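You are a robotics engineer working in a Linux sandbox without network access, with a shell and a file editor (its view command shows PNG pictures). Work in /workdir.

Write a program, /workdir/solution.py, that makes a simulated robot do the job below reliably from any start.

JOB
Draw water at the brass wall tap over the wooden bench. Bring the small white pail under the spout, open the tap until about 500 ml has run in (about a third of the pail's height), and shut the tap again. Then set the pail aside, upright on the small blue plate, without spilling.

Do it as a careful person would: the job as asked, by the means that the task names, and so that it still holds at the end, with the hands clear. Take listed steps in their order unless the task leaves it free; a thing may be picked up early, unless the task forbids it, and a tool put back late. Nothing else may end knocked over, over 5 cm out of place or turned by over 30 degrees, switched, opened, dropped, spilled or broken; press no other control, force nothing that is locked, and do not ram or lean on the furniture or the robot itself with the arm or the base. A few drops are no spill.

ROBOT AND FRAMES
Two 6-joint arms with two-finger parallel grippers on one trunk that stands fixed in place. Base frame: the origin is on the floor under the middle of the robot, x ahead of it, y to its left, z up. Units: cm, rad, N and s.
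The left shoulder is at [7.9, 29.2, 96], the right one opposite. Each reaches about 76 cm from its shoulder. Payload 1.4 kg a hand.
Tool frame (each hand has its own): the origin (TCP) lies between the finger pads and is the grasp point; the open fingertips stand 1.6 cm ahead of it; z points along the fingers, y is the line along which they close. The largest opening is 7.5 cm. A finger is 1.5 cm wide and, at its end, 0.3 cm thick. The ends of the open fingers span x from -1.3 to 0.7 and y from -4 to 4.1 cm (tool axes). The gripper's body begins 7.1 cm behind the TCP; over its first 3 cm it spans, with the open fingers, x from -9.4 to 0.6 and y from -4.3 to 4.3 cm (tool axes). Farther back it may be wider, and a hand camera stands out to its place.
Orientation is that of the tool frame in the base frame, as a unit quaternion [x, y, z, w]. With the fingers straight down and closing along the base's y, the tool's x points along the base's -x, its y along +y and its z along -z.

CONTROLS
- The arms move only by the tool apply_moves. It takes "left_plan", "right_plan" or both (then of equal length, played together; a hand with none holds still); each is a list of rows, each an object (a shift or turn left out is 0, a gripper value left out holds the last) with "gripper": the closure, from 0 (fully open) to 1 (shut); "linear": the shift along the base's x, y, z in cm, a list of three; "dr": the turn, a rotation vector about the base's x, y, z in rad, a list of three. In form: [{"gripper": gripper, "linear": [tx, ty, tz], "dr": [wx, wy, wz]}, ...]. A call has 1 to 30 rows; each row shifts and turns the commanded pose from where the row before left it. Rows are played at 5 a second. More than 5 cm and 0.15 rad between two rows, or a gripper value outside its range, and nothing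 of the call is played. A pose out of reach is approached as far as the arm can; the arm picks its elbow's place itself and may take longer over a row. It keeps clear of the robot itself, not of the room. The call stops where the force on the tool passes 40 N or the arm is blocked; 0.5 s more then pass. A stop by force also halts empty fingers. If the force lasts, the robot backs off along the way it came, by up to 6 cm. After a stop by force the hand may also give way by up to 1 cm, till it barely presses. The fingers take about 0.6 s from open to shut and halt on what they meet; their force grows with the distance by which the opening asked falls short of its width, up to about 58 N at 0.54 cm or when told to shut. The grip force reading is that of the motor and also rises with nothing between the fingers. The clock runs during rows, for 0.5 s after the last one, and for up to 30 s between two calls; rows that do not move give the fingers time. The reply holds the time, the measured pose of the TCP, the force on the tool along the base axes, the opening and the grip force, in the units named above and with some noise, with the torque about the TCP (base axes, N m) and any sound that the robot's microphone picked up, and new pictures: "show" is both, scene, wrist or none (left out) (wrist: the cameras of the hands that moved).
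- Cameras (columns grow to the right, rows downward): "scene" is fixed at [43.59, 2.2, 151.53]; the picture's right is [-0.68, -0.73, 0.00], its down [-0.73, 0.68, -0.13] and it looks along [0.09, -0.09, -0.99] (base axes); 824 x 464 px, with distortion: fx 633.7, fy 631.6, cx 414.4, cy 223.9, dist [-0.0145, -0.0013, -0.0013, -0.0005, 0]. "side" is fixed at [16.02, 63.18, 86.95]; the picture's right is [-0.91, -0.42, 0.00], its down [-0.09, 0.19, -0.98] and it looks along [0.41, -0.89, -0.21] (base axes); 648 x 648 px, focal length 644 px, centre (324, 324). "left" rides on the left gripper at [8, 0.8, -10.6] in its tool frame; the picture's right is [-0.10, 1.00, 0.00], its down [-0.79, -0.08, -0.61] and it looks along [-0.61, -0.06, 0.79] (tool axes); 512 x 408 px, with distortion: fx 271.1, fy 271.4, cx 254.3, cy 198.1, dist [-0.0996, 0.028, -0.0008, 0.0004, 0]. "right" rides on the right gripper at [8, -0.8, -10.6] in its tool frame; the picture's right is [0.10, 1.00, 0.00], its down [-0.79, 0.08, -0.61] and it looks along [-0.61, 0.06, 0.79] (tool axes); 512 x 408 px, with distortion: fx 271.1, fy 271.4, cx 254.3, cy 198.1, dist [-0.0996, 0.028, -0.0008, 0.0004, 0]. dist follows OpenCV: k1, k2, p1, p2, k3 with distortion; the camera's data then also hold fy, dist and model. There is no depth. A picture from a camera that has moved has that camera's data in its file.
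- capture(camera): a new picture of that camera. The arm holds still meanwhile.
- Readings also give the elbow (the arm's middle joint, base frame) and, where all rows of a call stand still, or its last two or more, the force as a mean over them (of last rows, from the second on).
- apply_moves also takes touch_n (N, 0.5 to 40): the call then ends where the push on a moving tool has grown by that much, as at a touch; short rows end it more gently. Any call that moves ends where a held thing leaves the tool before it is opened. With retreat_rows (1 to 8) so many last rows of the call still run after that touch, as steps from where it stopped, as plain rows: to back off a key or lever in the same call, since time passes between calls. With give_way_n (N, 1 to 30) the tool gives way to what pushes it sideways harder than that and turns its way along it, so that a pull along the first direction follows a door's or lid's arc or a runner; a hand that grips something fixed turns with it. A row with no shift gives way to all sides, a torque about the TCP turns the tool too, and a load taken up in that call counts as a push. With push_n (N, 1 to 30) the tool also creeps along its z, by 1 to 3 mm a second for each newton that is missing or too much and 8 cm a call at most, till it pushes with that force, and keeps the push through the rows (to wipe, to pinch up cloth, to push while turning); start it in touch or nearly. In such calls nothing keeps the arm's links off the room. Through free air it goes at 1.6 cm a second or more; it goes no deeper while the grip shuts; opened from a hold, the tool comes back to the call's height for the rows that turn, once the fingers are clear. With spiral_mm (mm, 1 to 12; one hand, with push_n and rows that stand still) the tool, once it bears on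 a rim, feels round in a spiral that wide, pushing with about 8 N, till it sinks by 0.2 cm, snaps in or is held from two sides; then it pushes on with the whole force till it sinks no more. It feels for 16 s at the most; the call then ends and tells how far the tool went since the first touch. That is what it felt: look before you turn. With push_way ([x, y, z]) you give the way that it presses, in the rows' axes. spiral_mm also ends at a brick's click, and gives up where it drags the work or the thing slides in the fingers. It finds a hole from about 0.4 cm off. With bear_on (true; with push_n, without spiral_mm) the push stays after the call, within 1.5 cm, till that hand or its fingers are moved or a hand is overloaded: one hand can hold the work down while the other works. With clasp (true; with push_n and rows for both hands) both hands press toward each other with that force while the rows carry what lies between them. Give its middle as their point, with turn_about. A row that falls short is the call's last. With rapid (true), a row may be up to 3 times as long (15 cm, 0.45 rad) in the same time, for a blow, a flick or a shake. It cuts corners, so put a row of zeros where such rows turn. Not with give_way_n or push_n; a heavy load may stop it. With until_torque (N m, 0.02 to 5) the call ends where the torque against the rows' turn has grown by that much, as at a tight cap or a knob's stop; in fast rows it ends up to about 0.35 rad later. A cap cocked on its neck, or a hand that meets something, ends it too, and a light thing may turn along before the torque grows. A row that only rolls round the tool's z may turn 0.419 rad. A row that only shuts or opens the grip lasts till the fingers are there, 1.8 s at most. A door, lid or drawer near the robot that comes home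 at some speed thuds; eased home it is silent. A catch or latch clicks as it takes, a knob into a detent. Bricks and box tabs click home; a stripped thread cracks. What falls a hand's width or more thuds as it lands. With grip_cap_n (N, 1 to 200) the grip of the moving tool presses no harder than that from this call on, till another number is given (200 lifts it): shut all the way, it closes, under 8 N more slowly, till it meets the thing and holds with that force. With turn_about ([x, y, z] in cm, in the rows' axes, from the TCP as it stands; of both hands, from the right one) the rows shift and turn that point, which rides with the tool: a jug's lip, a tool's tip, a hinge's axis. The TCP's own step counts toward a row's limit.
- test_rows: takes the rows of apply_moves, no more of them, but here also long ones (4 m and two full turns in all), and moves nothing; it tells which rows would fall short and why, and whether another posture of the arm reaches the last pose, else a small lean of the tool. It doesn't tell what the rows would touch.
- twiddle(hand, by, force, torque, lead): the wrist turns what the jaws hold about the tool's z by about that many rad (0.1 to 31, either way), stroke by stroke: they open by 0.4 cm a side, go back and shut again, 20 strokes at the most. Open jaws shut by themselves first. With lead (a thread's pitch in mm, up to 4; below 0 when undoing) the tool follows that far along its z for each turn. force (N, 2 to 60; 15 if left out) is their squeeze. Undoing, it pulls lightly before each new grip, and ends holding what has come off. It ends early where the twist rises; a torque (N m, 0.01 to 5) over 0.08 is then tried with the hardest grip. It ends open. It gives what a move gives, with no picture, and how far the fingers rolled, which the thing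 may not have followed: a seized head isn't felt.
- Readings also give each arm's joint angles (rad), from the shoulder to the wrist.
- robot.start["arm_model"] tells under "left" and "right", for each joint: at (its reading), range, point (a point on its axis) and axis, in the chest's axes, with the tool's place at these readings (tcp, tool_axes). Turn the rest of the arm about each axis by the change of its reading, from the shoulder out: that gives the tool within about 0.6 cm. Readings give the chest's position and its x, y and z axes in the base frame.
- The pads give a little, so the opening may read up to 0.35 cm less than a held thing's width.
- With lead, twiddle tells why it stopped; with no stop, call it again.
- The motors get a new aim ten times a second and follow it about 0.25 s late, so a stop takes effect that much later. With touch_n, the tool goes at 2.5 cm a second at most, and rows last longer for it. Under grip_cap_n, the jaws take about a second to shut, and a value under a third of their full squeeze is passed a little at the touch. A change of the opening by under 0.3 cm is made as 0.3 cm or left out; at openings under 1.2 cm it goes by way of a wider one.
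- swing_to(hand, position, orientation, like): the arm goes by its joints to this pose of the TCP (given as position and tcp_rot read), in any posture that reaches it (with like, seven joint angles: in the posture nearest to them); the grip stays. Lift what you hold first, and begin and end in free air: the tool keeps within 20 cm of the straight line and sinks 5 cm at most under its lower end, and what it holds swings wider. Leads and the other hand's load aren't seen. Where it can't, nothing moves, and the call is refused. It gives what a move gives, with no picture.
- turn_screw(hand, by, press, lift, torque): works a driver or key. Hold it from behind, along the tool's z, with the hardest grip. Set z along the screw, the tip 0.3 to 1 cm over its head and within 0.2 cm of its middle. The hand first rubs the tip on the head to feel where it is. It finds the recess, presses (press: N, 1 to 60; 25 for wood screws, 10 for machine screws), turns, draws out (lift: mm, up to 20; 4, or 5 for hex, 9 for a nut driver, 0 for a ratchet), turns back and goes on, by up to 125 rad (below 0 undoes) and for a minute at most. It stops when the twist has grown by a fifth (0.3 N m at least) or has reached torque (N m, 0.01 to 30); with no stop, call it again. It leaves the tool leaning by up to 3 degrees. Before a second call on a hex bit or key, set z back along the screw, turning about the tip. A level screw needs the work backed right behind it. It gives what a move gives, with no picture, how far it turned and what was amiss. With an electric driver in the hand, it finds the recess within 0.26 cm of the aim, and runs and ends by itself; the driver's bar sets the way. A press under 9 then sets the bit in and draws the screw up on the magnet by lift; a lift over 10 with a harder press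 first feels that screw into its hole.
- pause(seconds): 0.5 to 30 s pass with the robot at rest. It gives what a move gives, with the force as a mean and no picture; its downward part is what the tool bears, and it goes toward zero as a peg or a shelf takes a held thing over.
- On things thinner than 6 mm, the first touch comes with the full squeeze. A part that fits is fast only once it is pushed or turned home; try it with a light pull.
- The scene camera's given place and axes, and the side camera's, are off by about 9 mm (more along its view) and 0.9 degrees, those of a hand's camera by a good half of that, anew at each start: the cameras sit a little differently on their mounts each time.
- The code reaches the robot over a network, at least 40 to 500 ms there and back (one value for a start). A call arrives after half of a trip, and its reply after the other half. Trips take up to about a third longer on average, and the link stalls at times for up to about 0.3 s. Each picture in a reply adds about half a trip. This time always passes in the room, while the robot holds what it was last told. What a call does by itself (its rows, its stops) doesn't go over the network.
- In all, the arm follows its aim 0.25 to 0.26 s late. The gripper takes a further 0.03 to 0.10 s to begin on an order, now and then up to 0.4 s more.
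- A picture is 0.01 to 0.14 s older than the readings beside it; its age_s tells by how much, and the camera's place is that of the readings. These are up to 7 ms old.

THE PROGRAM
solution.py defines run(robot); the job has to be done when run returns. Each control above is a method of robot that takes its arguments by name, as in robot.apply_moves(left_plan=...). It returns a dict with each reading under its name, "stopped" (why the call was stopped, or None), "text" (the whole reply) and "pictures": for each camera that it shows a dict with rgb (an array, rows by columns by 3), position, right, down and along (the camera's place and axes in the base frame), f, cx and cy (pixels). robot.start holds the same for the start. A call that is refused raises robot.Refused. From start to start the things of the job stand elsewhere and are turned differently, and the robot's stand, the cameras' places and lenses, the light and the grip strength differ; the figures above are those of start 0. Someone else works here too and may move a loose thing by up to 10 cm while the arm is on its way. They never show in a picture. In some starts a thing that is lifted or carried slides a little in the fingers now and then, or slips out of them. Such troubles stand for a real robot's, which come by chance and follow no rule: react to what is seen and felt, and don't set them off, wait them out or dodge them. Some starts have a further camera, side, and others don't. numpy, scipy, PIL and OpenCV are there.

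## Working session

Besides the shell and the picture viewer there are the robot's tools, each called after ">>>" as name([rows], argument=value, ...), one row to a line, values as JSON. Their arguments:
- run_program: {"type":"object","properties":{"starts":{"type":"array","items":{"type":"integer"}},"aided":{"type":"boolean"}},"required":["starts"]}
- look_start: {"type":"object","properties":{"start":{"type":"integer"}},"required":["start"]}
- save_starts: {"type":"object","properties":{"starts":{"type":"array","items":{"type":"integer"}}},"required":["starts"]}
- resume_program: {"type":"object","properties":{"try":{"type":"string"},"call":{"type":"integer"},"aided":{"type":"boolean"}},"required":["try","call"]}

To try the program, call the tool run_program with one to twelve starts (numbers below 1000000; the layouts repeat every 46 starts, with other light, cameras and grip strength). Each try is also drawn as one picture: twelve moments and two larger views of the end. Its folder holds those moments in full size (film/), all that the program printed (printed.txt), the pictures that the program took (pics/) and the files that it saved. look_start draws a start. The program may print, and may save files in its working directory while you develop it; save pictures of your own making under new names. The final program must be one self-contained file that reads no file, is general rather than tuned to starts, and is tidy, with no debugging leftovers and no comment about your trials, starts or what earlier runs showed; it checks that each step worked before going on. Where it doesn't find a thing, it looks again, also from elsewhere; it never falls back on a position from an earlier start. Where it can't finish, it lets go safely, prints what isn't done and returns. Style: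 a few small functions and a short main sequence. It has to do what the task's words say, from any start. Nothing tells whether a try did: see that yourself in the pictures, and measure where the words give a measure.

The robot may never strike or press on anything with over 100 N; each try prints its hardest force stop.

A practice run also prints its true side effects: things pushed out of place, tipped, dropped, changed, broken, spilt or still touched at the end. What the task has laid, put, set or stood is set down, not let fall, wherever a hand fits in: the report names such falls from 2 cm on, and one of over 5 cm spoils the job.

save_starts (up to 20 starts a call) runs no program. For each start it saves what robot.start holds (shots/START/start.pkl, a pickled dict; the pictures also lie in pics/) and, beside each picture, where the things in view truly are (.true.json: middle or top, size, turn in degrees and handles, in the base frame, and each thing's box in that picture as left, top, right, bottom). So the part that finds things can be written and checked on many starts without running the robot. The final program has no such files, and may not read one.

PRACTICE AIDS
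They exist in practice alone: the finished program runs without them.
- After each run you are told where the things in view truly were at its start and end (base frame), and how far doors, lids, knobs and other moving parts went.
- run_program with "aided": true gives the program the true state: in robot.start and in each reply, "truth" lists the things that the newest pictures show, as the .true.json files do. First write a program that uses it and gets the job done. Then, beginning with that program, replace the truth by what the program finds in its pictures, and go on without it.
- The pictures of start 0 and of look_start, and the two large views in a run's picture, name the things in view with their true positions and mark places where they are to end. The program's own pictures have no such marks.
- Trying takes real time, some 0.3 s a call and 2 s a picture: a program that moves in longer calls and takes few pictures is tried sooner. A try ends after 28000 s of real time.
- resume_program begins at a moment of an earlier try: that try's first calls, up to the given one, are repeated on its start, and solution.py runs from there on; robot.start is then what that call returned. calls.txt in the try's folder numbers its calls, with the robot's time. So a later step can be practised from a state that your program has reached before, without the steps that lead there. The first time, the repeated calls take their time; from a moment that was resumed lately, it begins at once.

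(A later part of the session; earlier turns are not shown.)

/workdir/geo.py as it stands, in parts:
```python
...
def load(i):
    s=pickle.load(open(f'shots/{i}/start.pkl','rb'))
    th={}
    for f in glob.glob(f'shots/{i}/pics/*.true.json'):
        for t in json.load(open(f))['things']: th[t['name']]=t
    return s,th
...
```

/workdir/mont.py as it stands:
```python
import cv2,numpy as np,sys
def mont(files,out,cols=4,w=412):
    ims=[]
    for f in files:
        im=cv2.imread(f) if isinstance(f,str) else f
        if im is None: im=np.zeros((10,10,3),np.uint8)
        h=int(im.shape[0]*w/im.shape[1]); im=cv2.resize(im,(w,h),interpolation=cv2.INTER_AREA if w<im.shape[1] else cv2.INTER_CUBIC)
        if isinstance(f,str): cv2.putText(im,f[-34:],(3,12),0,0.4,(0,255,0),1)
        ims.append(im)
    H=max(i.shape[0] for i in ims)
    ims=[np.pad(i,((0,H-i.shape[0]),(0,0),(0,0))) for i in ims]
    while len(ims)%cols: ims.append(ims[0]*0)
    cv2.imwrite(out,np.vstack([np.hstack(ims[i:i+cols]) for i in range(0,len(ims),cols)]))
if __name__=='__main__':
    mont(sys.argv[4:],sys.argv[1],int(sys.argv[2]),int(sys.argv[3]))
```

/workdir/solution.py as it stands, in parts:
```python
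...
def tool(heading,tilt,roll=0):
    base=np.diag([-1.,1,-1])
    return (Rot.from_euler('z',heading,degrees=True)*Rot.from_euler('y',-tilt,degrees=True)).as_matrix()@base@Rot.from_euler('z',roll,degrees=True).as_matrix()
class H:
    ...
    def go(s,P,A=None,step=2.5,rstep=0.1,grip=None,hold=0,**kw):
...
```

```bash
cd /workdir; ls runs/004_start1 runs/004_start1/pics | head -80; cat runs/004_start1/calls.txt; head -c 3500 runs/004_start1/printed.txt
```

```text
runs/004_start1:
calls.txt
film
film.png
pics
printed.txt
solution.py

runs/004_start1/pics:
000_left.json
000_left.png
000_right.json
000_right.png
000_scene.json
000_scene.png
000_side.json
000_side.png
001_right.json
001_right.png
001_scene.json
001_scene.png
002_right.json
002_right.png
002_scene.json
002_scene.png
003_right.json
003_right.png
004_side.json
004_side.png
005_right.json
005_right.png
006_right.json
006_right.png
007_side.json
007_side.png
008_right.json
008_right.png
008_scene.json
008_scene.png
009_side.json
009_side.png
010_right.json
010_right.png
011_right.json
011_right.png
012_right.json
012_right.png
012_scene.json
012_scene.png
013_right.json
013_right.png
014_right.json
014_right.png
015_side.json
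015_side.png
1 3.4 s apply_moves
2 4.8 s apply_moves
3 6.6 s apply_moves
4 6.8 s capture
5 7.8 s apply_moves
6 9.5 s apply_moves
7 9.7 s capture
8 13.8 s apply_moves
9 14.1 s capture
10 15.8 s apply_moves
11 16.9 s apply_moves
12 19.6 s apply_moves
13 21.7 s apply_moves
14 23.0 s apply_moves
15 23.2 s capture
[{'name': 'small berry pail', 'centre': [42.1, -13.6, 52.0], 'size': [14.0, 14.0, 14.0], 'yaw': -152.0, 'tilt': 0, 'foot_top_z': [45.0, 59.0]}, {'name': 'side plate', 'centre': [43.0, 21.5, 46.2], 'size': [18.0, 17.1, 2.4], 'yaw': -26.0, 'tilt': 0, 'foot_top_z': [45.0, 47.3]}, {'name': 'shower flow control', 'centre': [58.9, -22.5, 104.0], 'handles': [[58.9, -21.9, 104.0]], 'moves': 'turns', 'axis': [0.0, -1.0, 0.0], 'pivot': [58.9, -25.0, 104.0], 'now': 0.0, 'shut_open': [0.0, 90.0]}, {'name': 'tap head', 'centre': [59.1, 0.0, 73.5], 'handles': [[59.1, 0.0, 73.8]], 'moves': 'turns', 'axis': [0.0, 0.0, 1.0], 'pivot': [59.1, 0.0, 71.5], 'now': 0.0, 'shut_open': [0.0, 85.0]}]
right t 3.4 cmd [ 44.36 -19.8   68.5 ] err [-0.15  0.03  0.31] rot [ 0.09  0.42 -0.25] F [-2.7, 0.5, 3.7] M [-0.02, 0.1, -0.05] w 3.8 0.0 None
clock: 3.4
left_position: [35.1, 18.04, 92.61]
left_tcp_rot: [0.002, 1.0, 0.003, 0.002]
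left_ft_force: [0.5, -0.1, 0.1]
left_moment: [0.02, 0.0, 0.02]
left_grip_width: 7.5
left_finger_force: 0.1
left_joint angles: [0.347, 0.337, 0.0, 1.644, 1.161, 1.578, 0.344]
left_elbow: [16.09, 26.4, 120.9]
right_position: [44.21, -19.77, 68.81]
right_tcp_rot: [-0.158, 0.912, 0.067, 0.374]
right_ft_force: [-2.7, 0.5, 3.7]
right_moment: [-0.02, 0.1, -0.05]
right_grip_width: 3.8
right_finger_force: 0.0
right_joint angles: [0.237, 0.827, 0.0, 2.379, -0.841, 1.494, -0.073]
right_elbow: [26.8, -25.0, 113.9]
right joints allow a turn about the tool's z of: [2.094, -1.92]
chest position: [0.01, -0.01, 96.0]
chest axes: [[1.0, 0.0, 0.0], [0.0, 1.0, 0.0], [0.0, 0.0, 1.0]]
right t 4.8 cmd [ 44.36 -19.8   61.5 ] err [-0.04  0.07  0.3 ] rot [ 0.03  0.41 -0.39] F [-0.5, 0.5, 4.0] M [0.0, 0.08, -0.1] w 3.8 0.1 None
right t 6.6 cmd [ 44.36 -19.8   56.5 ] err [-0.04  0.04  0.18] rot [ 0.1   0.27 -0.49] F [-0.7, 0.2, 5.6] M [-0.04, 0.08, -0.03] w 3.8 0.1 None
right t 7.8 cmd [ 44.36 -19.8   56.5 ] err [0.12 0.07 0.26] rot [ 0.02 -0.26 -0.07] F [0.2, -0.1, 3.5] M [0.0, 0.07, -0.06] w 0.0 43.3 None
right t 9.5 cmd [ 44.36 -19.8   59.  ] err [-0.24 -0.07 -0.31] rot [-0.15  0.07 -0.1 ] F [-1.7, 1.5, -5.8] M [-0.02, -0.1, -0.1] w 0.0 43.2 None
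right t 13.8 cmd [54.36 -6.2  59.  ] err [ 0.2  -0.09  0.52] rot [ 0.08 -0.77  0.3 ] F [-4.1, -2.6, 3.7] M [0.05, -0.08, 0.08] w 0.0 43.3 None
right t 15.8 cmd [54.36 -6.2  56.5 ] err [ 0.08 -0.11  0.35] rot [-0.16 -0.29  0.35] F [-4.7, -3.1, 5.7] M [-0.02, 0.06, 0.05] w 0.0 43.3 None
right t 16.9 cmd [54.36 -6.2  56.5 ] err [0.25 0.   0.52] rot [ 0.02 -0.26 -0.07] F [-1.2, -1.1, 2.8] M [-0.02, -0.02, 0.08] w 3.8 0.0 None
right t 19.6 cmd [49.04 -8.14 62.16] err [-0.43 -0.14 -0.63] rot [-0.55  0.74  0.28] F [3.2, 0.5, -3.7] M [-0.04, 0.07, 0.1] w 3.8 0.0 None
clock: 19.6
left_position: [35.1, 18.04, 92.61]
left_tcp_rot: [0.002, 1.0, 0.003, 0.002]
left_ft_force: [-0.3, -0.4, 0.5]
left_moment: [0.01, -0.01, 0.01]
left_grip_width: 7.5
left_finger_force: 0.0
left_joint angles: [0.347, 0.337, 0.0, 1.644, 1.161, 1.578, 0.344]
left_elbow: [16.09, 26.4, 120.9]
right_position: [48.61, -8.28, 61.53]
right_tcp_rot: [-0.164, 0.912, 0.064, 0.37]
right_ft_force: [3.2, 0.5, -3.7]
right_moment: [-0.04, 0.07, 0.1]
right_grip_width: 3.8
right_finger_force: 0.0
right_joint angles: [0.497, 1.189, 0.0, 1.874, -0.686, 1.674, 0.101]
right_elbow: [29.3, -17.31, 105.79]
right joints allow a turn about the tool's z of: [1.92, -2.094]
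chest position: [0.01, -0.01, 96.0]
chest axes: [[1.0, 0.0, 0.0], [0.0, 1.0, 0.0], [0.0, 0.0, 1.0]] [{'name': 'small
```

View /workdir/runs/004_start1/film.png

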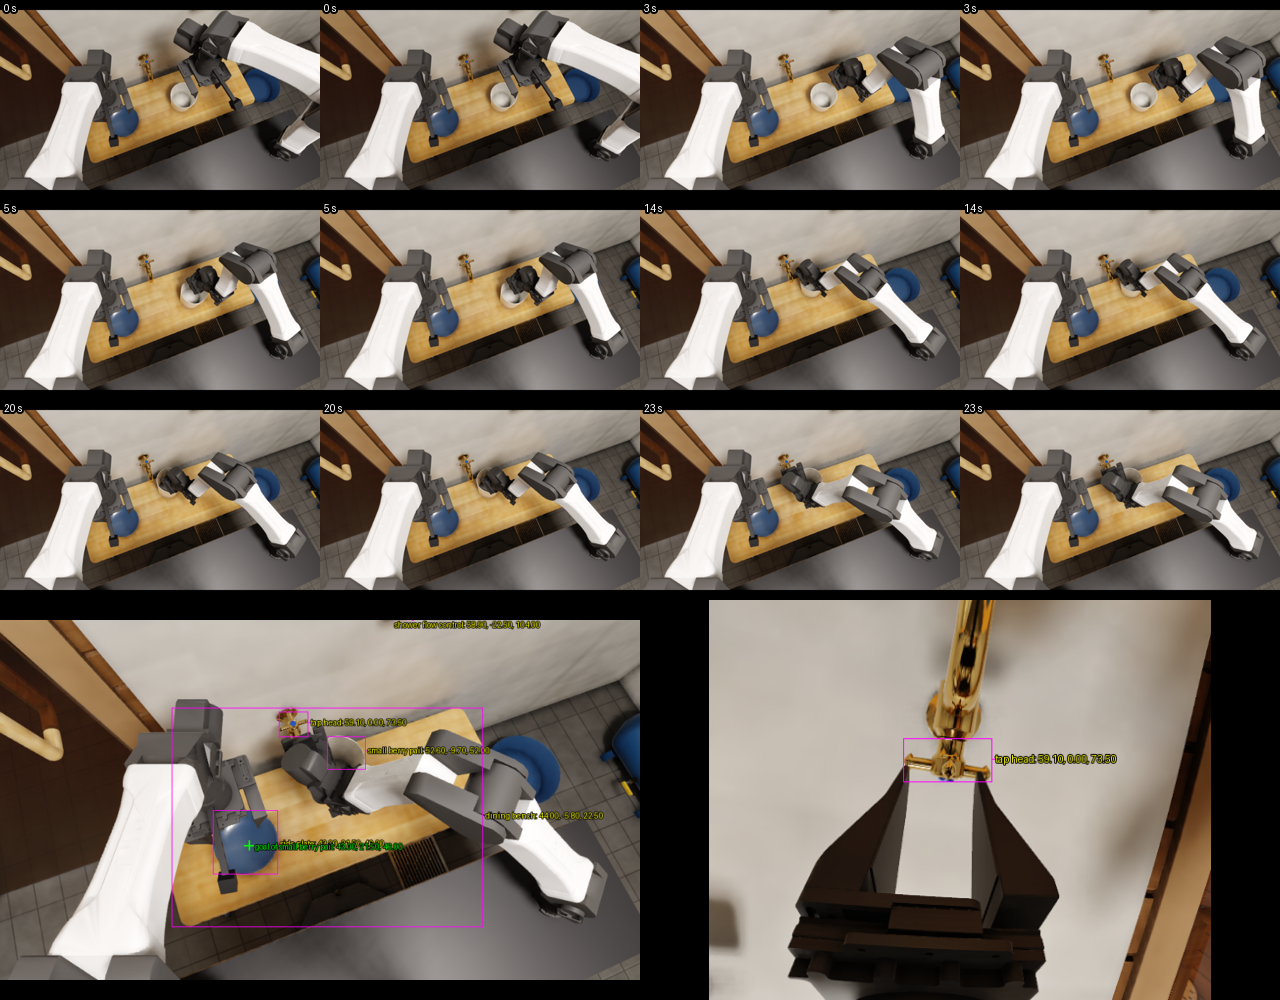

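```bash
cd /workdir; p=runs/004_start1/pics; python3 mont.py v/a.png 4 420 $p/002_right.png $p/003_right.png $p/005_right.png $p/006_right.png $p/008_right.png $p/010_right.png $p/012_right.png $p/014_right.png $p/004_side.png $p/007_side.png $p/009_side.png $p/015_side.png
```

```text
(no output)
```

View /workdir/v/a.png

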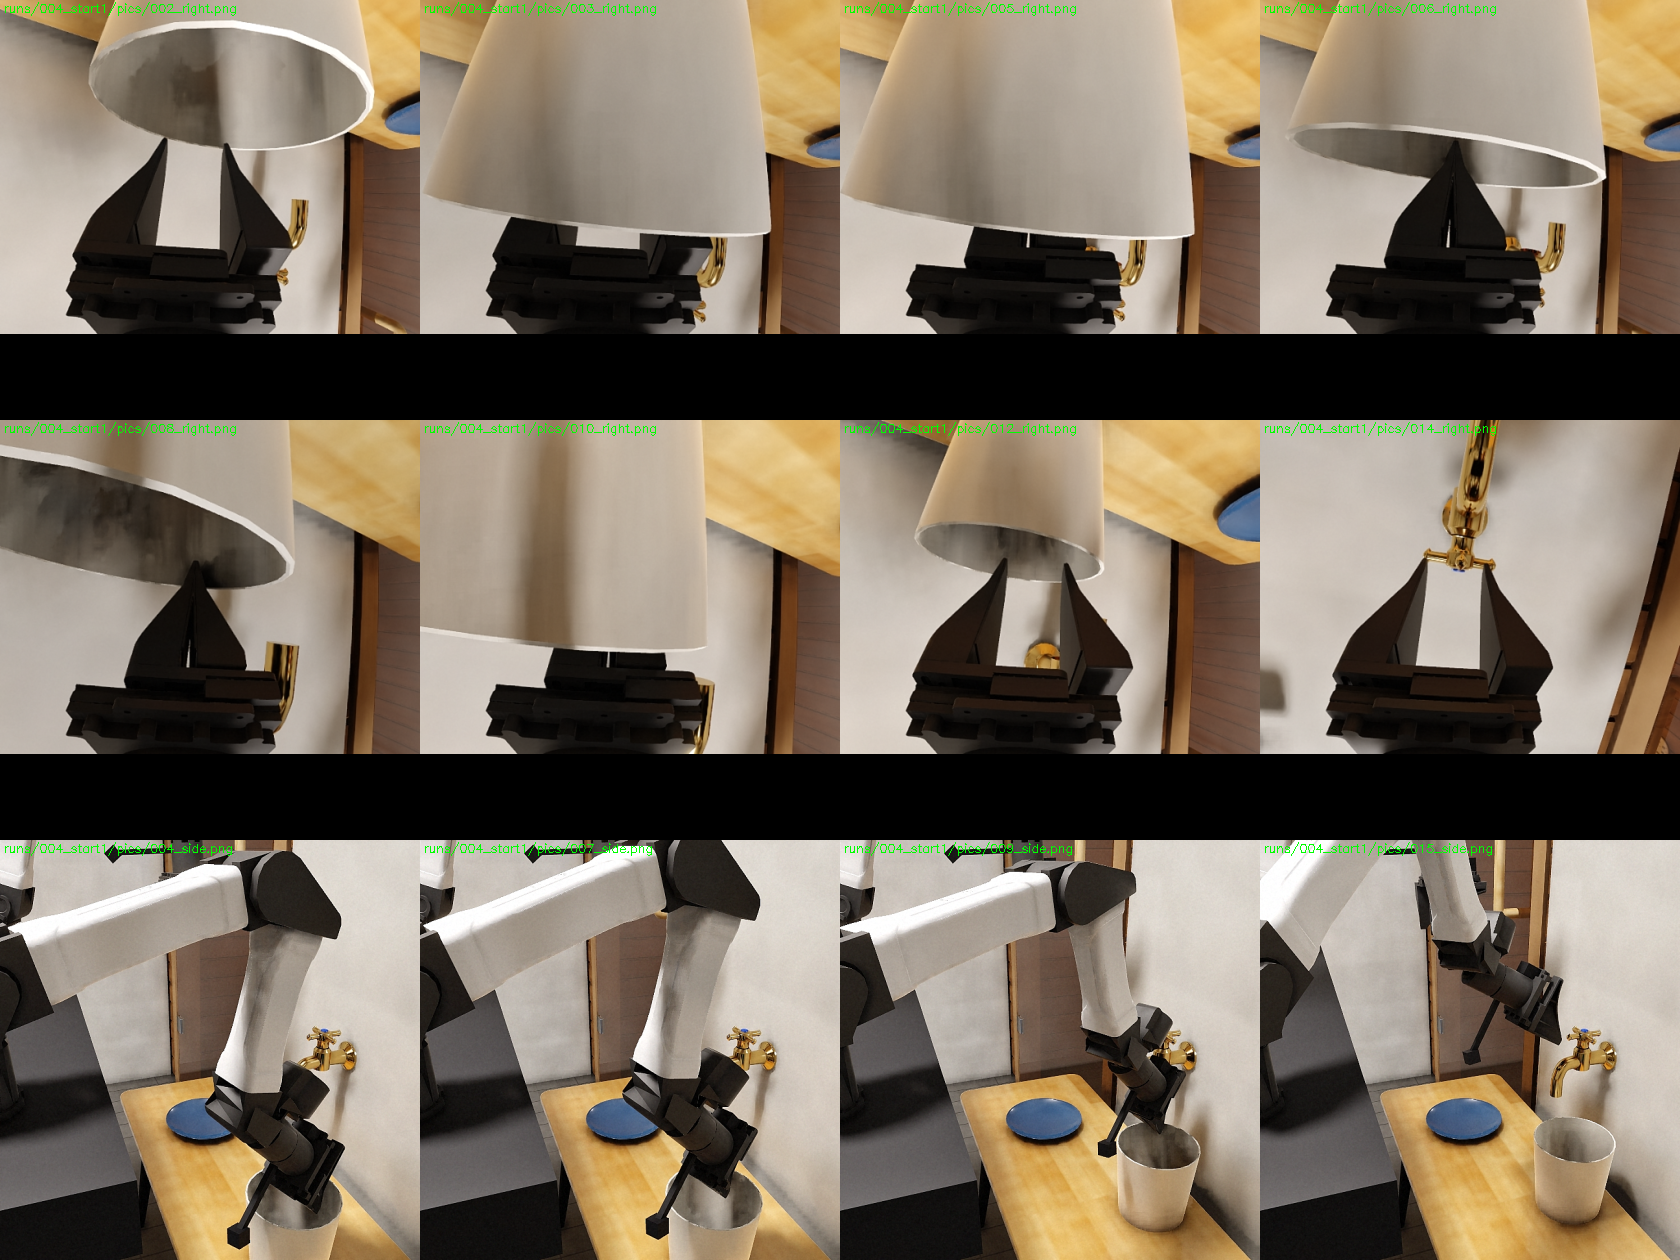

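```bash
cd /workdir; cat >> geo.py <<'E'
def proj(p,X):
    X=np.atleast_2d(X)-np.array(p['position']); C=np.array([p['right'],p['down'],p['along']])
    K=np.array([[p['f'],0,p['cx']],[0,p.get('fy',p['f']),p['cy']],[0,0,1.]])
    return cv2.projectPoints((X@C.T).reshape(-1,1,3),np.zeros(3),np.zeros(3),K,np.array(p.get('dist',np.zeros(5)),float))[0][:,0]
def pic(f):
    f=f.replace('.png','')
    p=json.load(open(f+'.json')); p={k:(np.array(v) if isinstance(v,list) else v) for k,v in p.items()}; p['rgb']=cv2.imread(f+'.png')[:,:,::-1].copy(); return p
def circ(c,r,n=60):
    a=np.linspace(0,2*np.pi,n,endpoint=False); return np.array(c)+r*np.c_[np.cos(a),np.sin(a),0*a]
def draw(im,uv,col=(0,0,255)):
    for u,v in uv:
        if abs(u)<5e3 and abs(v)<5e3: cv2.circle(im,(int(round(u)),int(round(v))),1,col,-1)
E
cat > t.py <<'E'
from geo import *
from mont import mont
ims=[]
for n in ['000_right','001_right','002_right','000_scene','001_scene','002_scene']:
    p=pic('runs/004_start1/pics/'+n); im=p['rgb'][:,:,::-1].copy()
    draw(im,proj(p,circ([42.1,-13.6,59],7))); draw(im,proj(p,circ([43,21.5,47.3],8.8)));draw(im,proj(p,circ([59.1,0,74.4],3.5,4)),(0,255,0))
    ims.append(im)
mont(ims,'v/a.png',3,512)
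E
python3 t.py
```

```text
(no output)
```

View /workdir/v/a.png

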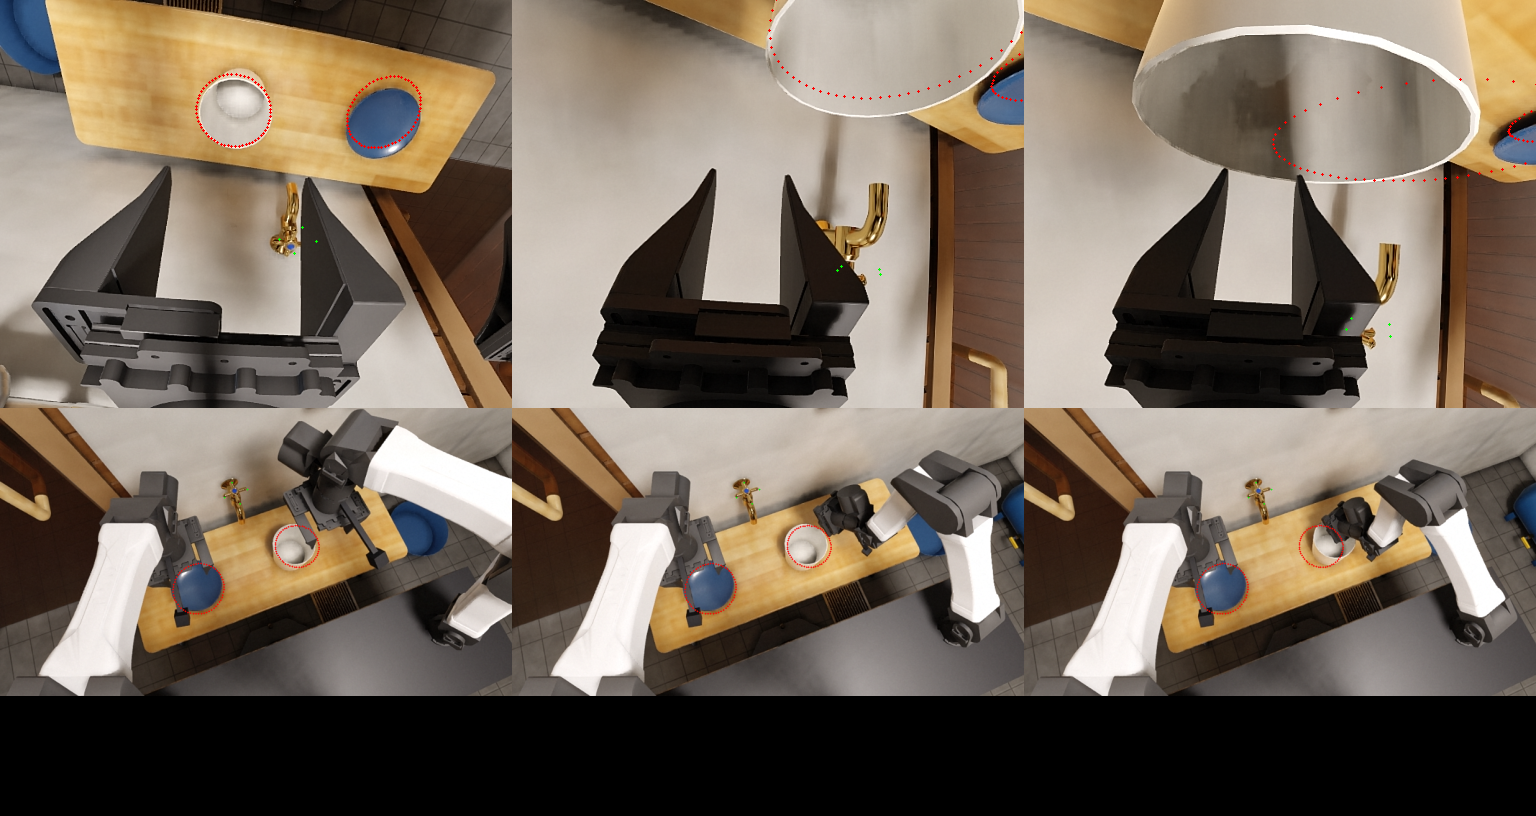

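```bash
cd /workdir; sed -n '1,/^def run/p' solution.py | head -n -1 > exphead.py; cat exphead.py > solution.py; cat >> solution.py <<'E'
def T(r): return {t['name']:t for t in r['truth']}
def run(robot):
    th=T(robot.start)
    R=H(robot,'right');L=H(robot,'left')
    c=np.array(th['small berry pail']['centre'])
    h=20;tilt=45
    lat=np.array([np.sin(np.radians(h)),-np.cos(np.radians(h)),0])
    A=tool(h,tilt,0)
    g=c+6.6*lat;g[2]=56.5
    r=R.go(g+[0,0,12],A,grip=0.5)
    r=R.go(g+[0,0,5],show='wrist')
    c=np.array(T(r)['small berry pail']['centre']);g=c+6.6*lat;g[2]=56.5
    r=R.go(g+[0,0,5],show='wrist')
    R.go(g,step=1,show='wrist')
    R.go(g,grip=1,show='wrist')
    r=R.go(g+[0,0,2.5],step=.5,show='wrist'); print(T(r)['small berry pail'])
    t=np.array([59.1-7,0,56.5])+6.6*lat
    r=R.go(t+[0,0,2.5],step=1,show='wrist'); robot.capture(camera='side'); print(T(r)['small berry pail'])
    R.go(t,step=.5)
    R.go(t,grip=0.5)
    r=R.go(t-8*A[:,2],step=1,show='wrist'); print(T(r)['small berry pail'])
    R.go([45,0,76],tool(0,60))
    R.go([51,0,75],tool(0,60),grip=0.6,show='wrist')
    L.go([47,22,80],tool(-80,15))
    L.go([52,12,70],tool(-90,5),show='wrist')
    R.go([55.8,0,74.6],step=0.8,show='wrist'); robot.capture(camera='side')
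    R.go(R.P,grip=1,show='wrist'); robot.capture(camera='side')
E
```

```text
(no output)
```

>>> run_program(starts=[1], aided=true)

```text
start 1: the program ran to its end; ended at 32 s after 19 calls; force stops 0; side effects: bib head is still touched; picture: runs/005_start1/film.png
truly, at the start (base frame, cm): small berry pail middle [42.1, -13.6, 52.0], turned -152.0 degrees; side plate middle [43.0, 21.5, 46.2], turned -26.0 degrees; shower flow control middle [58.9, -22.5, 104.0], turned to 0.0 degrees (shut 0.0, open 90.0); tap head middle [59.1, 0.0, 73.5], turned to 0.0 degrees (shut 0.0, open 85.0)
truly, at the end (base frame, cm): small berry pail middle [53.1, -2.2, 52.0], turned -156.0 degrees; side plate middle [43.0, 21.5, 46.2], turned -26.0 degrees; tap head middle [59.1, 0.0, 73.5], turned to 1.0 degrees (shut 0.0, open 85.0); dining bench middle [44.0, -5.8, 22.5], turned -90.0 degrees; shower flow control middle [58.9, -22.5, 104.0], turned to 0.0 degrees (shut 0.0, open 90.0)
truly, parts that move: shower flow control turns from 0 (shut) to 90 (open) degrees: 0 at the start, 0 to 0 on the way, 0 at the end; tap head turns from 0 (shut) to 85 (open) degrees: 0 at the start, 0 to 1 on the way, 1 at the end
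 cmd [ 44.36 -19.8   61.5 ] err [-0.04  0.04  0.31] rot [ 0.18  0.18 -0.35] F [-1.3, 0.3, 5.8] M [-0.03, 0.13, 0.01] w 3.8 0.1 None
right t 5.6 cmd [ 44.36 -19.8   61.5 ] err [-0.01  0.06  0.22] rot [ 0.18  0.18 -0.35] F [-0.6, 0.9, 2.8] M [-0.02, 0.06, -0.01] w 3.8 0.0 None
right t 7.2 cmd [ 44.36 -19.8   56.5 ] err [0.08 0.11 0.18] rot [ 0.18  0.18 -0.35] F [-0.2, 0.5, 4.2] M [0.0, 0.03, -0.02] w 3.8 0.1 None
right t 8.3 cmd [ 44.36 -19.8   56.5 ] err [0.21 0.91 0.57] rot [2.68 0.01 0.69] F [-0.6, -0.7, 6.0] M [0.37, 0.82, 0.18] w 0.7 55.3 None
right t 10.1 cmd [ 44.36 -19.8   59.  ] err [-0.77 -0.1  -0.69] rot [-0.03  1.24  0.02] F [0.2, -0.5, -4.9] M [0.06, -0.05, -0.05] w 0.65 56.2 None
{'name': 'small berry pail', 'centre': [41.3, -15.0, 52.9], 'size': [14.0, 14.0, 14.0], 'yaw': -149.0, 'tilt': 6, 'foot_top_z': [45.0, 60.8]}
right t 14.1 cmd [54.36 -6.2  59.  ] err [-0.26 -0.23  0.02] rot [-0.61  0.21  0.35] F [-0.5, -0.3, -1.1] M [0.01, -0.13, 0.03] w 0.65 56.2 None
{'name': 'small berry pail', 'centre': [52.0, -2.2, 53.3], 'size': [14.0, 14.0, 14.0], 'yaw': -148.0, 'tilt': 8, 'foot_top_z': [45.3, 61.4]}
right t 16.0 cmd [54.36 -6.2  56.5 ] err [0.94 0.66 1.67] rot [ 1.43 -1.42  0.06] F [-3.2, -1.7, 7.7] M [0.11, 0.43, 0.09] w 0.63 56.7 None
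right t 17.1 cmd [54.36 -6.2  56.5 ] err [0.44 0.33 0.72] rot [ 0.73 -0.76 -0.06] F [0.1, 0.0, 1.0] M [0.02, 0.04, 0.06] w 3.72 0.1 None
right t 19.6 cmd [49.04 -8.14 62.16] err [-0.35 -0.25 -0.71] rot [-0.47  0.9   0.31] F [4.2, 0.5, -6.9] M [-0.02, 0.07, 0.11] w 3.72 0.0 None
{'name': 'small berry pail', 'centre': [53.1, -2.2, 52.0], 'size': [14.0, 14.0, 14.0], 'yaw': -156.0, 'tilt': 0, 'foot_top_z': [45.0, 59.0]}
right t 21.7 cmd [45.  0. 76.] err [-0.38 -0.37 -0.8 ] rot [-1.1   0.67  0.29] F [1.5, 0.0, -0.5] M [-0.06, 0.1, 0.12] w 3.72 0.1 None
right t 22.9 cmd [51.  0. 75.] err [0.07 0.25 0.52] rot [ 0.47 -0.67 -0.13] F [-4.8, -4.5, 4.2] M [0.08, -0.1, -0.1] w 3.02 0.0 None
left t 26.6 cmd [47. 22. 80.] err [-0.29 -0.04  0.27] rot [ 0.48 -0.06  0.41] F [-8.8, 0.6, 1.4] M [0.07, -0.01, 0.06] w 7.5 0.0 None
left t 28.4 cmd [52. 12. 70.] err [0.22 0.22 0.45] rot [-0.11 -0.08  0.08] F [-4.2, 2.7, 1.9] M [-0.13, 0.05, -0.02] w 7.5 0.0 None
right t 30.4 cmd [55.8  0.  74.6] err [-1.13 -0.17  0.44] rot [-0.28 -0.16 -0.43] F [-6.7, -5.9, 3.8] M [0.13, -0.1, 0.01] w 3.02 0.2 None
right t 31.6 cmd [55.8  0.  74.6] err [-1.1   0.45  0.54] rot [0.62 0.25 0.76] F [-4.2, -2.6, 2.4] M [0.23, -0.03, 0.12] w 1.01 55.7 None
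```

```bash
cd /workdir; p=runs/005_start1/pics; python3 mont.py v/a.png 4 420 $(ls $p/0*_right.png $p/0*_left.png $p/0*_side.png | grep -v 000_)
```

```text
(no output)
```

View /workdir/v/a.png

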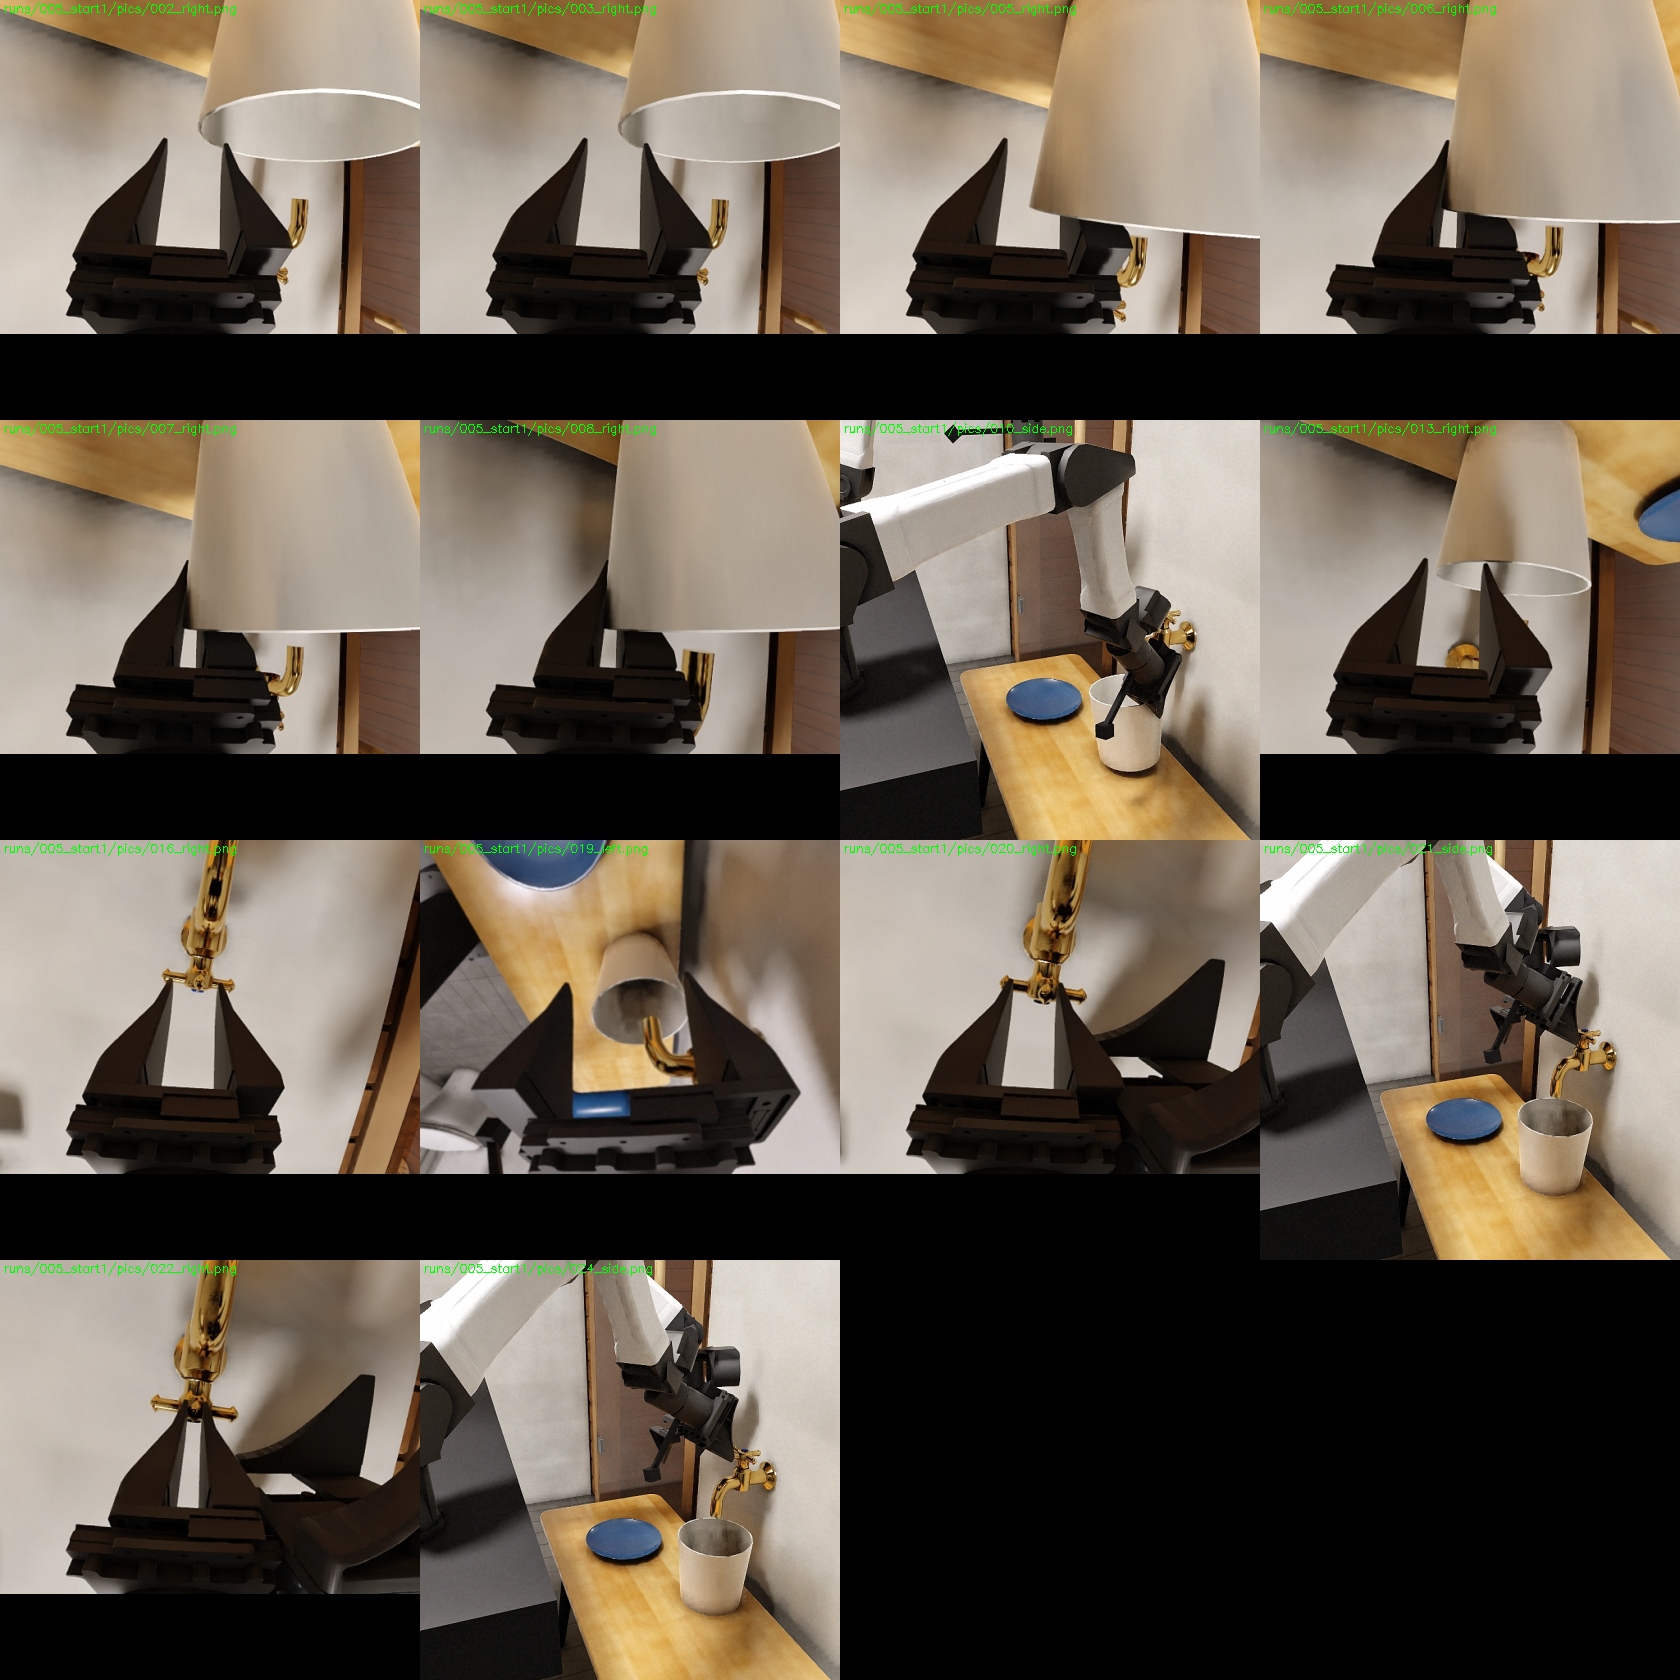

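```bash
cd /workdir; cat exphead.py > solution.py; cat >> solution.py <<'E'
def T(r): return {t['name']:t for t in r['truth']}
def extra(r):
    print('   ',[l for l in r['text'].split('\n') if not l.startswith(('left','right','chest'))])
def run(robot):
    R=H(robot,'right');L=H(robot,'left')
    R.P=np.array([55.8,0,74.6]);R.A=tool(0,60)
    ax=np.array([59.1,0,74.6])
    R.go(R.P,grip=.7)
    R.go(R.P+[0.8,0.2,-0.3],show='wrist')
    R.go(R.P,grip=1,show='wrist')
    p0=np.array([55.6,.3,74.6])
    for a in (10,20,30,40,20,0,-8):
        Rz=Rot.from_euler('z',a,degrees=True).as_matrix()
        r=R.go(ax+Rz@(p0-ax),Rz@tool(0,60),show='wrist'); extra(r); print(T(r).get('tap head'))
        r=robot.capture(camera='left'); extra(r); print(T(r))
        if a in(30,): robot.capture(camera='side')
    r=robot.pause(seconds=2);extra(r)
    r=robot.capture(camera='left');r=robot.capture(camera='scene');r=robot.capture(camera='side')
E
```

```text
(no output)
```

>>> resume_program(try="runs/005_start1", call=19, aided=true)

```text
start 1: the program ran to its end; ended at 48 s after 22 calls; force stops 0; side effects: bib head is still touched; picture: runs/006_start1/film.png
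truly, at the start (base frame, cm): small berry pail middle [42.1, -13.6, 52.0], turned -152.0 degrees; side plate middle [43.0, 21.5, 46.2], turned -26.0 degrees; shower flow control middle [58.9, -22.5, 104.0], turned to 0.0 degrees (shut 0.0, open 90.0); tap head middle [59.1, 0.0, 73.5], turned to 0.0 degrees (shut 0.0, open 85.0)
truly, at the end (base frame, cm): small berry pail middle [53.1, -2.2, 52.0], turned -156.0 degrees; side plate middle [43.0, 21.5, 46.2], turned -26.0 degrees; tap head middle [59.1, 0.0, 73.5], turned to 2.8 degrees (shut 0.0, open 85.0); dining bench middle [44.0, -5.8, 22.5], turned -90.0 degrees; shower flow control middle [58.9, -22.5, 104.0], turned to 0.0 degrees (shut 0.0, open 90.0)
truly, parts that move: shower flow control turns from 0 (shut) to 90 (open) degrees: 0 at the start, 0 to 0 on the way, 0 at the end; tap head turns from 0 (shut) to 85 (open) degrees: 0 at the start, 0 to 35.7 on the way, 2.8 at the end
[ 1.3  -0.51  2.34] F [5.4, 0.5, -4.3] M [-0.03, -0.07, 0.46] w 1.01 55.8 None
    ['clock: 43.7']
{'name': 'tap head', 'centre': [59.1, 0.0, 73.5], 'handles': [[59.1, 0.0, 73.8]], 'moves': 'turns', 'axis': [0.0, 0.0, 1.0], 'pivot': [59.1, 0.0, 71.5], 'now': 6.0, 'shut_open': [0.0, 85.0]}
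    ['taken']
{'small berry pail': {'name': 'small berry pail', 'centre': [53.1, -2.2, 52.0], 'size': [14.0, 14.0, 14.0], 'yaw': -156.0, 'tilt': 0, 'foot_top_z': [45.0, 59.0]}, 'side plate': {'name': 'side plate', 'centre': [43.0, 21.5, 46.2], 'size': [18.0, 17.1, 2.4], 'yaw': -26.0, 'tilt': 0, 'foot_top_z': [45.0, 47.3]}, 'tap head': {'name': 'tap head', 'centre': [59.1, 0.0, 73.5], 'handles': [[59.1, 0.0, 73.8]], 'moves': 'turns', 'axis': [0.0, 0.0, 1.0], 'pivot': [59.1, 0.0, 71.5], 'now': 6.0, 'shut_open': [0.0, 85.0]}, 'dining bench': {'name': 'dining bench', 'centre': [44.0, -5.8, 22.5], 'size': [101.2, 35.0, 45.0], 'yaw': -90.0, 'tilt': 0, 'foot_top_z': [0.0, 45.0]}, 'shower flow control': {'name': 'shower flow control', 'centre': [58.9, -22.5, 104.0], 'handles': [[58.9, -21.9, 104.0]], 'moves': 'turns', 'axis': [0.0, -1.0, 0.0], 'pivot': [58.9, -25.0, 104.0], 'now': 0.0, 'shut_open': [0.0, 90.0]}}
right t 45.0 cmd [55.68  0.78 74.6 ] err [-1.17 -0.06  0.57] rot [ 1.54 -0.27  6.91] F [2.5, -3.1, -0.7] M [0.17, -0.01, 0.6] w 1.01 55.8 None
    ['clock: 45.0']
{'name': 'tap head', 'centre': [59.1, 0.0, 73.5], 'handles': [[59.1, 0.0, 73.8]], 'moves': 'turns', 'axis': [0.0, 0.0, 1.0], 'pivot': [59.1, 0.0, 71.5], 'now': 2.9, 'shut_open': [0.0, 85.0]}
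    ['taken']
{'small berry pail': {'name': 'small berry pail', 'centre': [53.1, -2.2, 52.0], 'size': [14.0, 14.0, 14.0], 'yaw': -156.0, 'tilt': 0, 'foot_top_z': [45.0, 59.0]}, 'side plate': {'name': 'side plate', 'centre': [43.0, 21.5, 46.2], 'size': [18.0, 17.1, 2.4], 'yaw': -26.0, 'tilt': 0, 'foot_top_z': [45.0, 47.3]}, 'tap head': {'name': 'tap head', 'centre': [59.1, 0.0, 73.5], 'handles': [[59.1, 0.0, 73.8]], 'moves': 'turns', 'axis': [0.0, 0.0, 1.0], 'pivot': [59.1, 0.0, 71.5], 'now': 2.9, 'shut_open': [0.0, 85.0]}, 'dining bench': {'name': 'dining bench', 'centre': [44.0, -5.8, 22.5], 'size': [101.2, 35.0, 45.0], 'yaw': -90.0, 'tilt': 0, 'foot_top_z': [0.0, 45.0]}, 'shower flow control': {'name': 'shower flow control', 'centre': [58.9, -22.5, 104.0], 'handles': [[58.9, -21.9, 104.0]], 'moves': 'turns', 'axis': [0.0, -1.0, 0.0], 'pivot': [58.9, -25.0, 104.0], 'now': 0.0, 'shut_open': [0.0, 90.0]}}
    ['clock: 47.9']
```

```bash
cd /workdir; grep -v "^{'small" runs/006_start1/printed.txt | sed "s/{'name': 'tap head'.*'now'/now/" | cut -c1-220; p=runs/006_start1/pics; python3 mont.py v/a.png 4 420 $(ls $p/0*_left.png $p/0*_side.png $p/0*_scene.png | grep -v 000_); ls $p/*.png | xargs -n1 basename | tr '\n' ' '
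```

```text
right t 32.9 cmd [55.8  0.  74.6] err [-1.06  0.25  0.49] rot [0.34 0.1  0.33] F [-3.0, -1.8, 1.5] M [0.05, 0.01, 0.07] w 2.2 0.1 None
right t 33.8 cmd [56.6  0.2 74.3] err [-1.85  0.05  0.79] rot [0.34 0.1  0.33] F [-2.8, -2.0, 2.1] M [0.06, 0.01, 0.1] w 2.2 0.1 None
right t 34.9 cmd [56.6  0.2 74.3] err [-1.83  0.25  0.82] rot [ 0.58 -0.    0.6 ] F [-0.2, -0.1, 2.3] M [0.0, 0.14, 0.12] w 1.01 56.1 None
right t 36.1 cmd [55.6  -0.31 74.6 ] err [-0.91  0.36  0.73] rot [ 2.38 -1.78 -0.76] F [11.3, 7.9, -9.4] M [-0.16, -0.12, -0.33] w 1.01 55.6 None
    ['clock: 36.1']
now: 8.1, 'shut_open': [0.0, 85.0]}
    ['taken']
right t 37.4 cmd [55.71 -0.92 74.6 ] err [-0.94  0.36  0.76] rot [ 2.37 -1.81 -1.42] F [11.5, 7.0, -8.4] M [-0.01, -0.1, -0.42] w 1.01 56.2 None
    ['clock: 37.4']
now: 17.1, 'shut_open': [0.0, 85.0]}
    ['taken']
right t 38.6 cmd [55.92 -1.49 74.6 ] err [-0.89  0.2   0.76] rot [ 2.   -1.75 -2.27] F [8.8, 6.0, -6.9] M [0.09, -0.02, -0.42] w 1.01 56.4 None
    ['clock: 38.6']
now: 26.2, 'shut_open': [0.0, 85.0]}
    ['taken']
right t 40.3 cmd [56.23 -2.02 74.6 ] err [-0.87  0.01  0.75] rot [ 1.47 -1.76 -2.64] F [7.9, 5.3, -5.8] M [0.07, 0.15, -0.3] w 1.01 56.0 None
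    ['clock: 40.3']
now: 35.7, 'shut_open': [0.0, 85.0]}
    ['taken']
right t 42.0 cmd [55.71 -0.92 74.6 ] err [-0.91 -0.01  0.76] rot [ 0.58 -1.96  1.97] F [11.8, 1.6, -8.4] M [-0.03, -0.05, 0.56] w 1.01 55.5 None
    ['clock: 42.0']
now: 25.0, 'shut_open': [0.0, 85.0]}
    ['taken']
right t 43.7 cmd [55.6  0.3 74.6] err [-1.07  0.17  0.63] rot [ 1.3  -0.51  2.34] F [5.4, 0.5, -4.3] M [-0.03, -0.07, 0.46] w 1.01 55.8 None
    ['clock: 43.7']
now: 6.0, 'shut_open': [0.0, 85.0]}
    ['taken']
right t 45.0 cmd [55.68  0.78 74.6 ] err [-1.17 -0.06  0.57] rot [ 1.54 -0.27  6.91] F [2.5, -3.1, -0.7] M [0.17, -0.01, 0.6] w 1.01 55.8 None
    ['clock: 45.0']
now: 2.9, 'shut_open': [0.0, 85.0]}
    ['taken']
    ['clock: 47.9']
025_side.png 027_right.png 028_right.png 029_right.png 030_left.png 031_right.png 033_left.png 034_right.png 035_left.png 036_side.png 037_right.png 038_left.png 039_right.png 040_left.png 041_right.png 043_left.png 044_right.png 045_left.png 047_left.png 048_scene.png 049_side.png 
```

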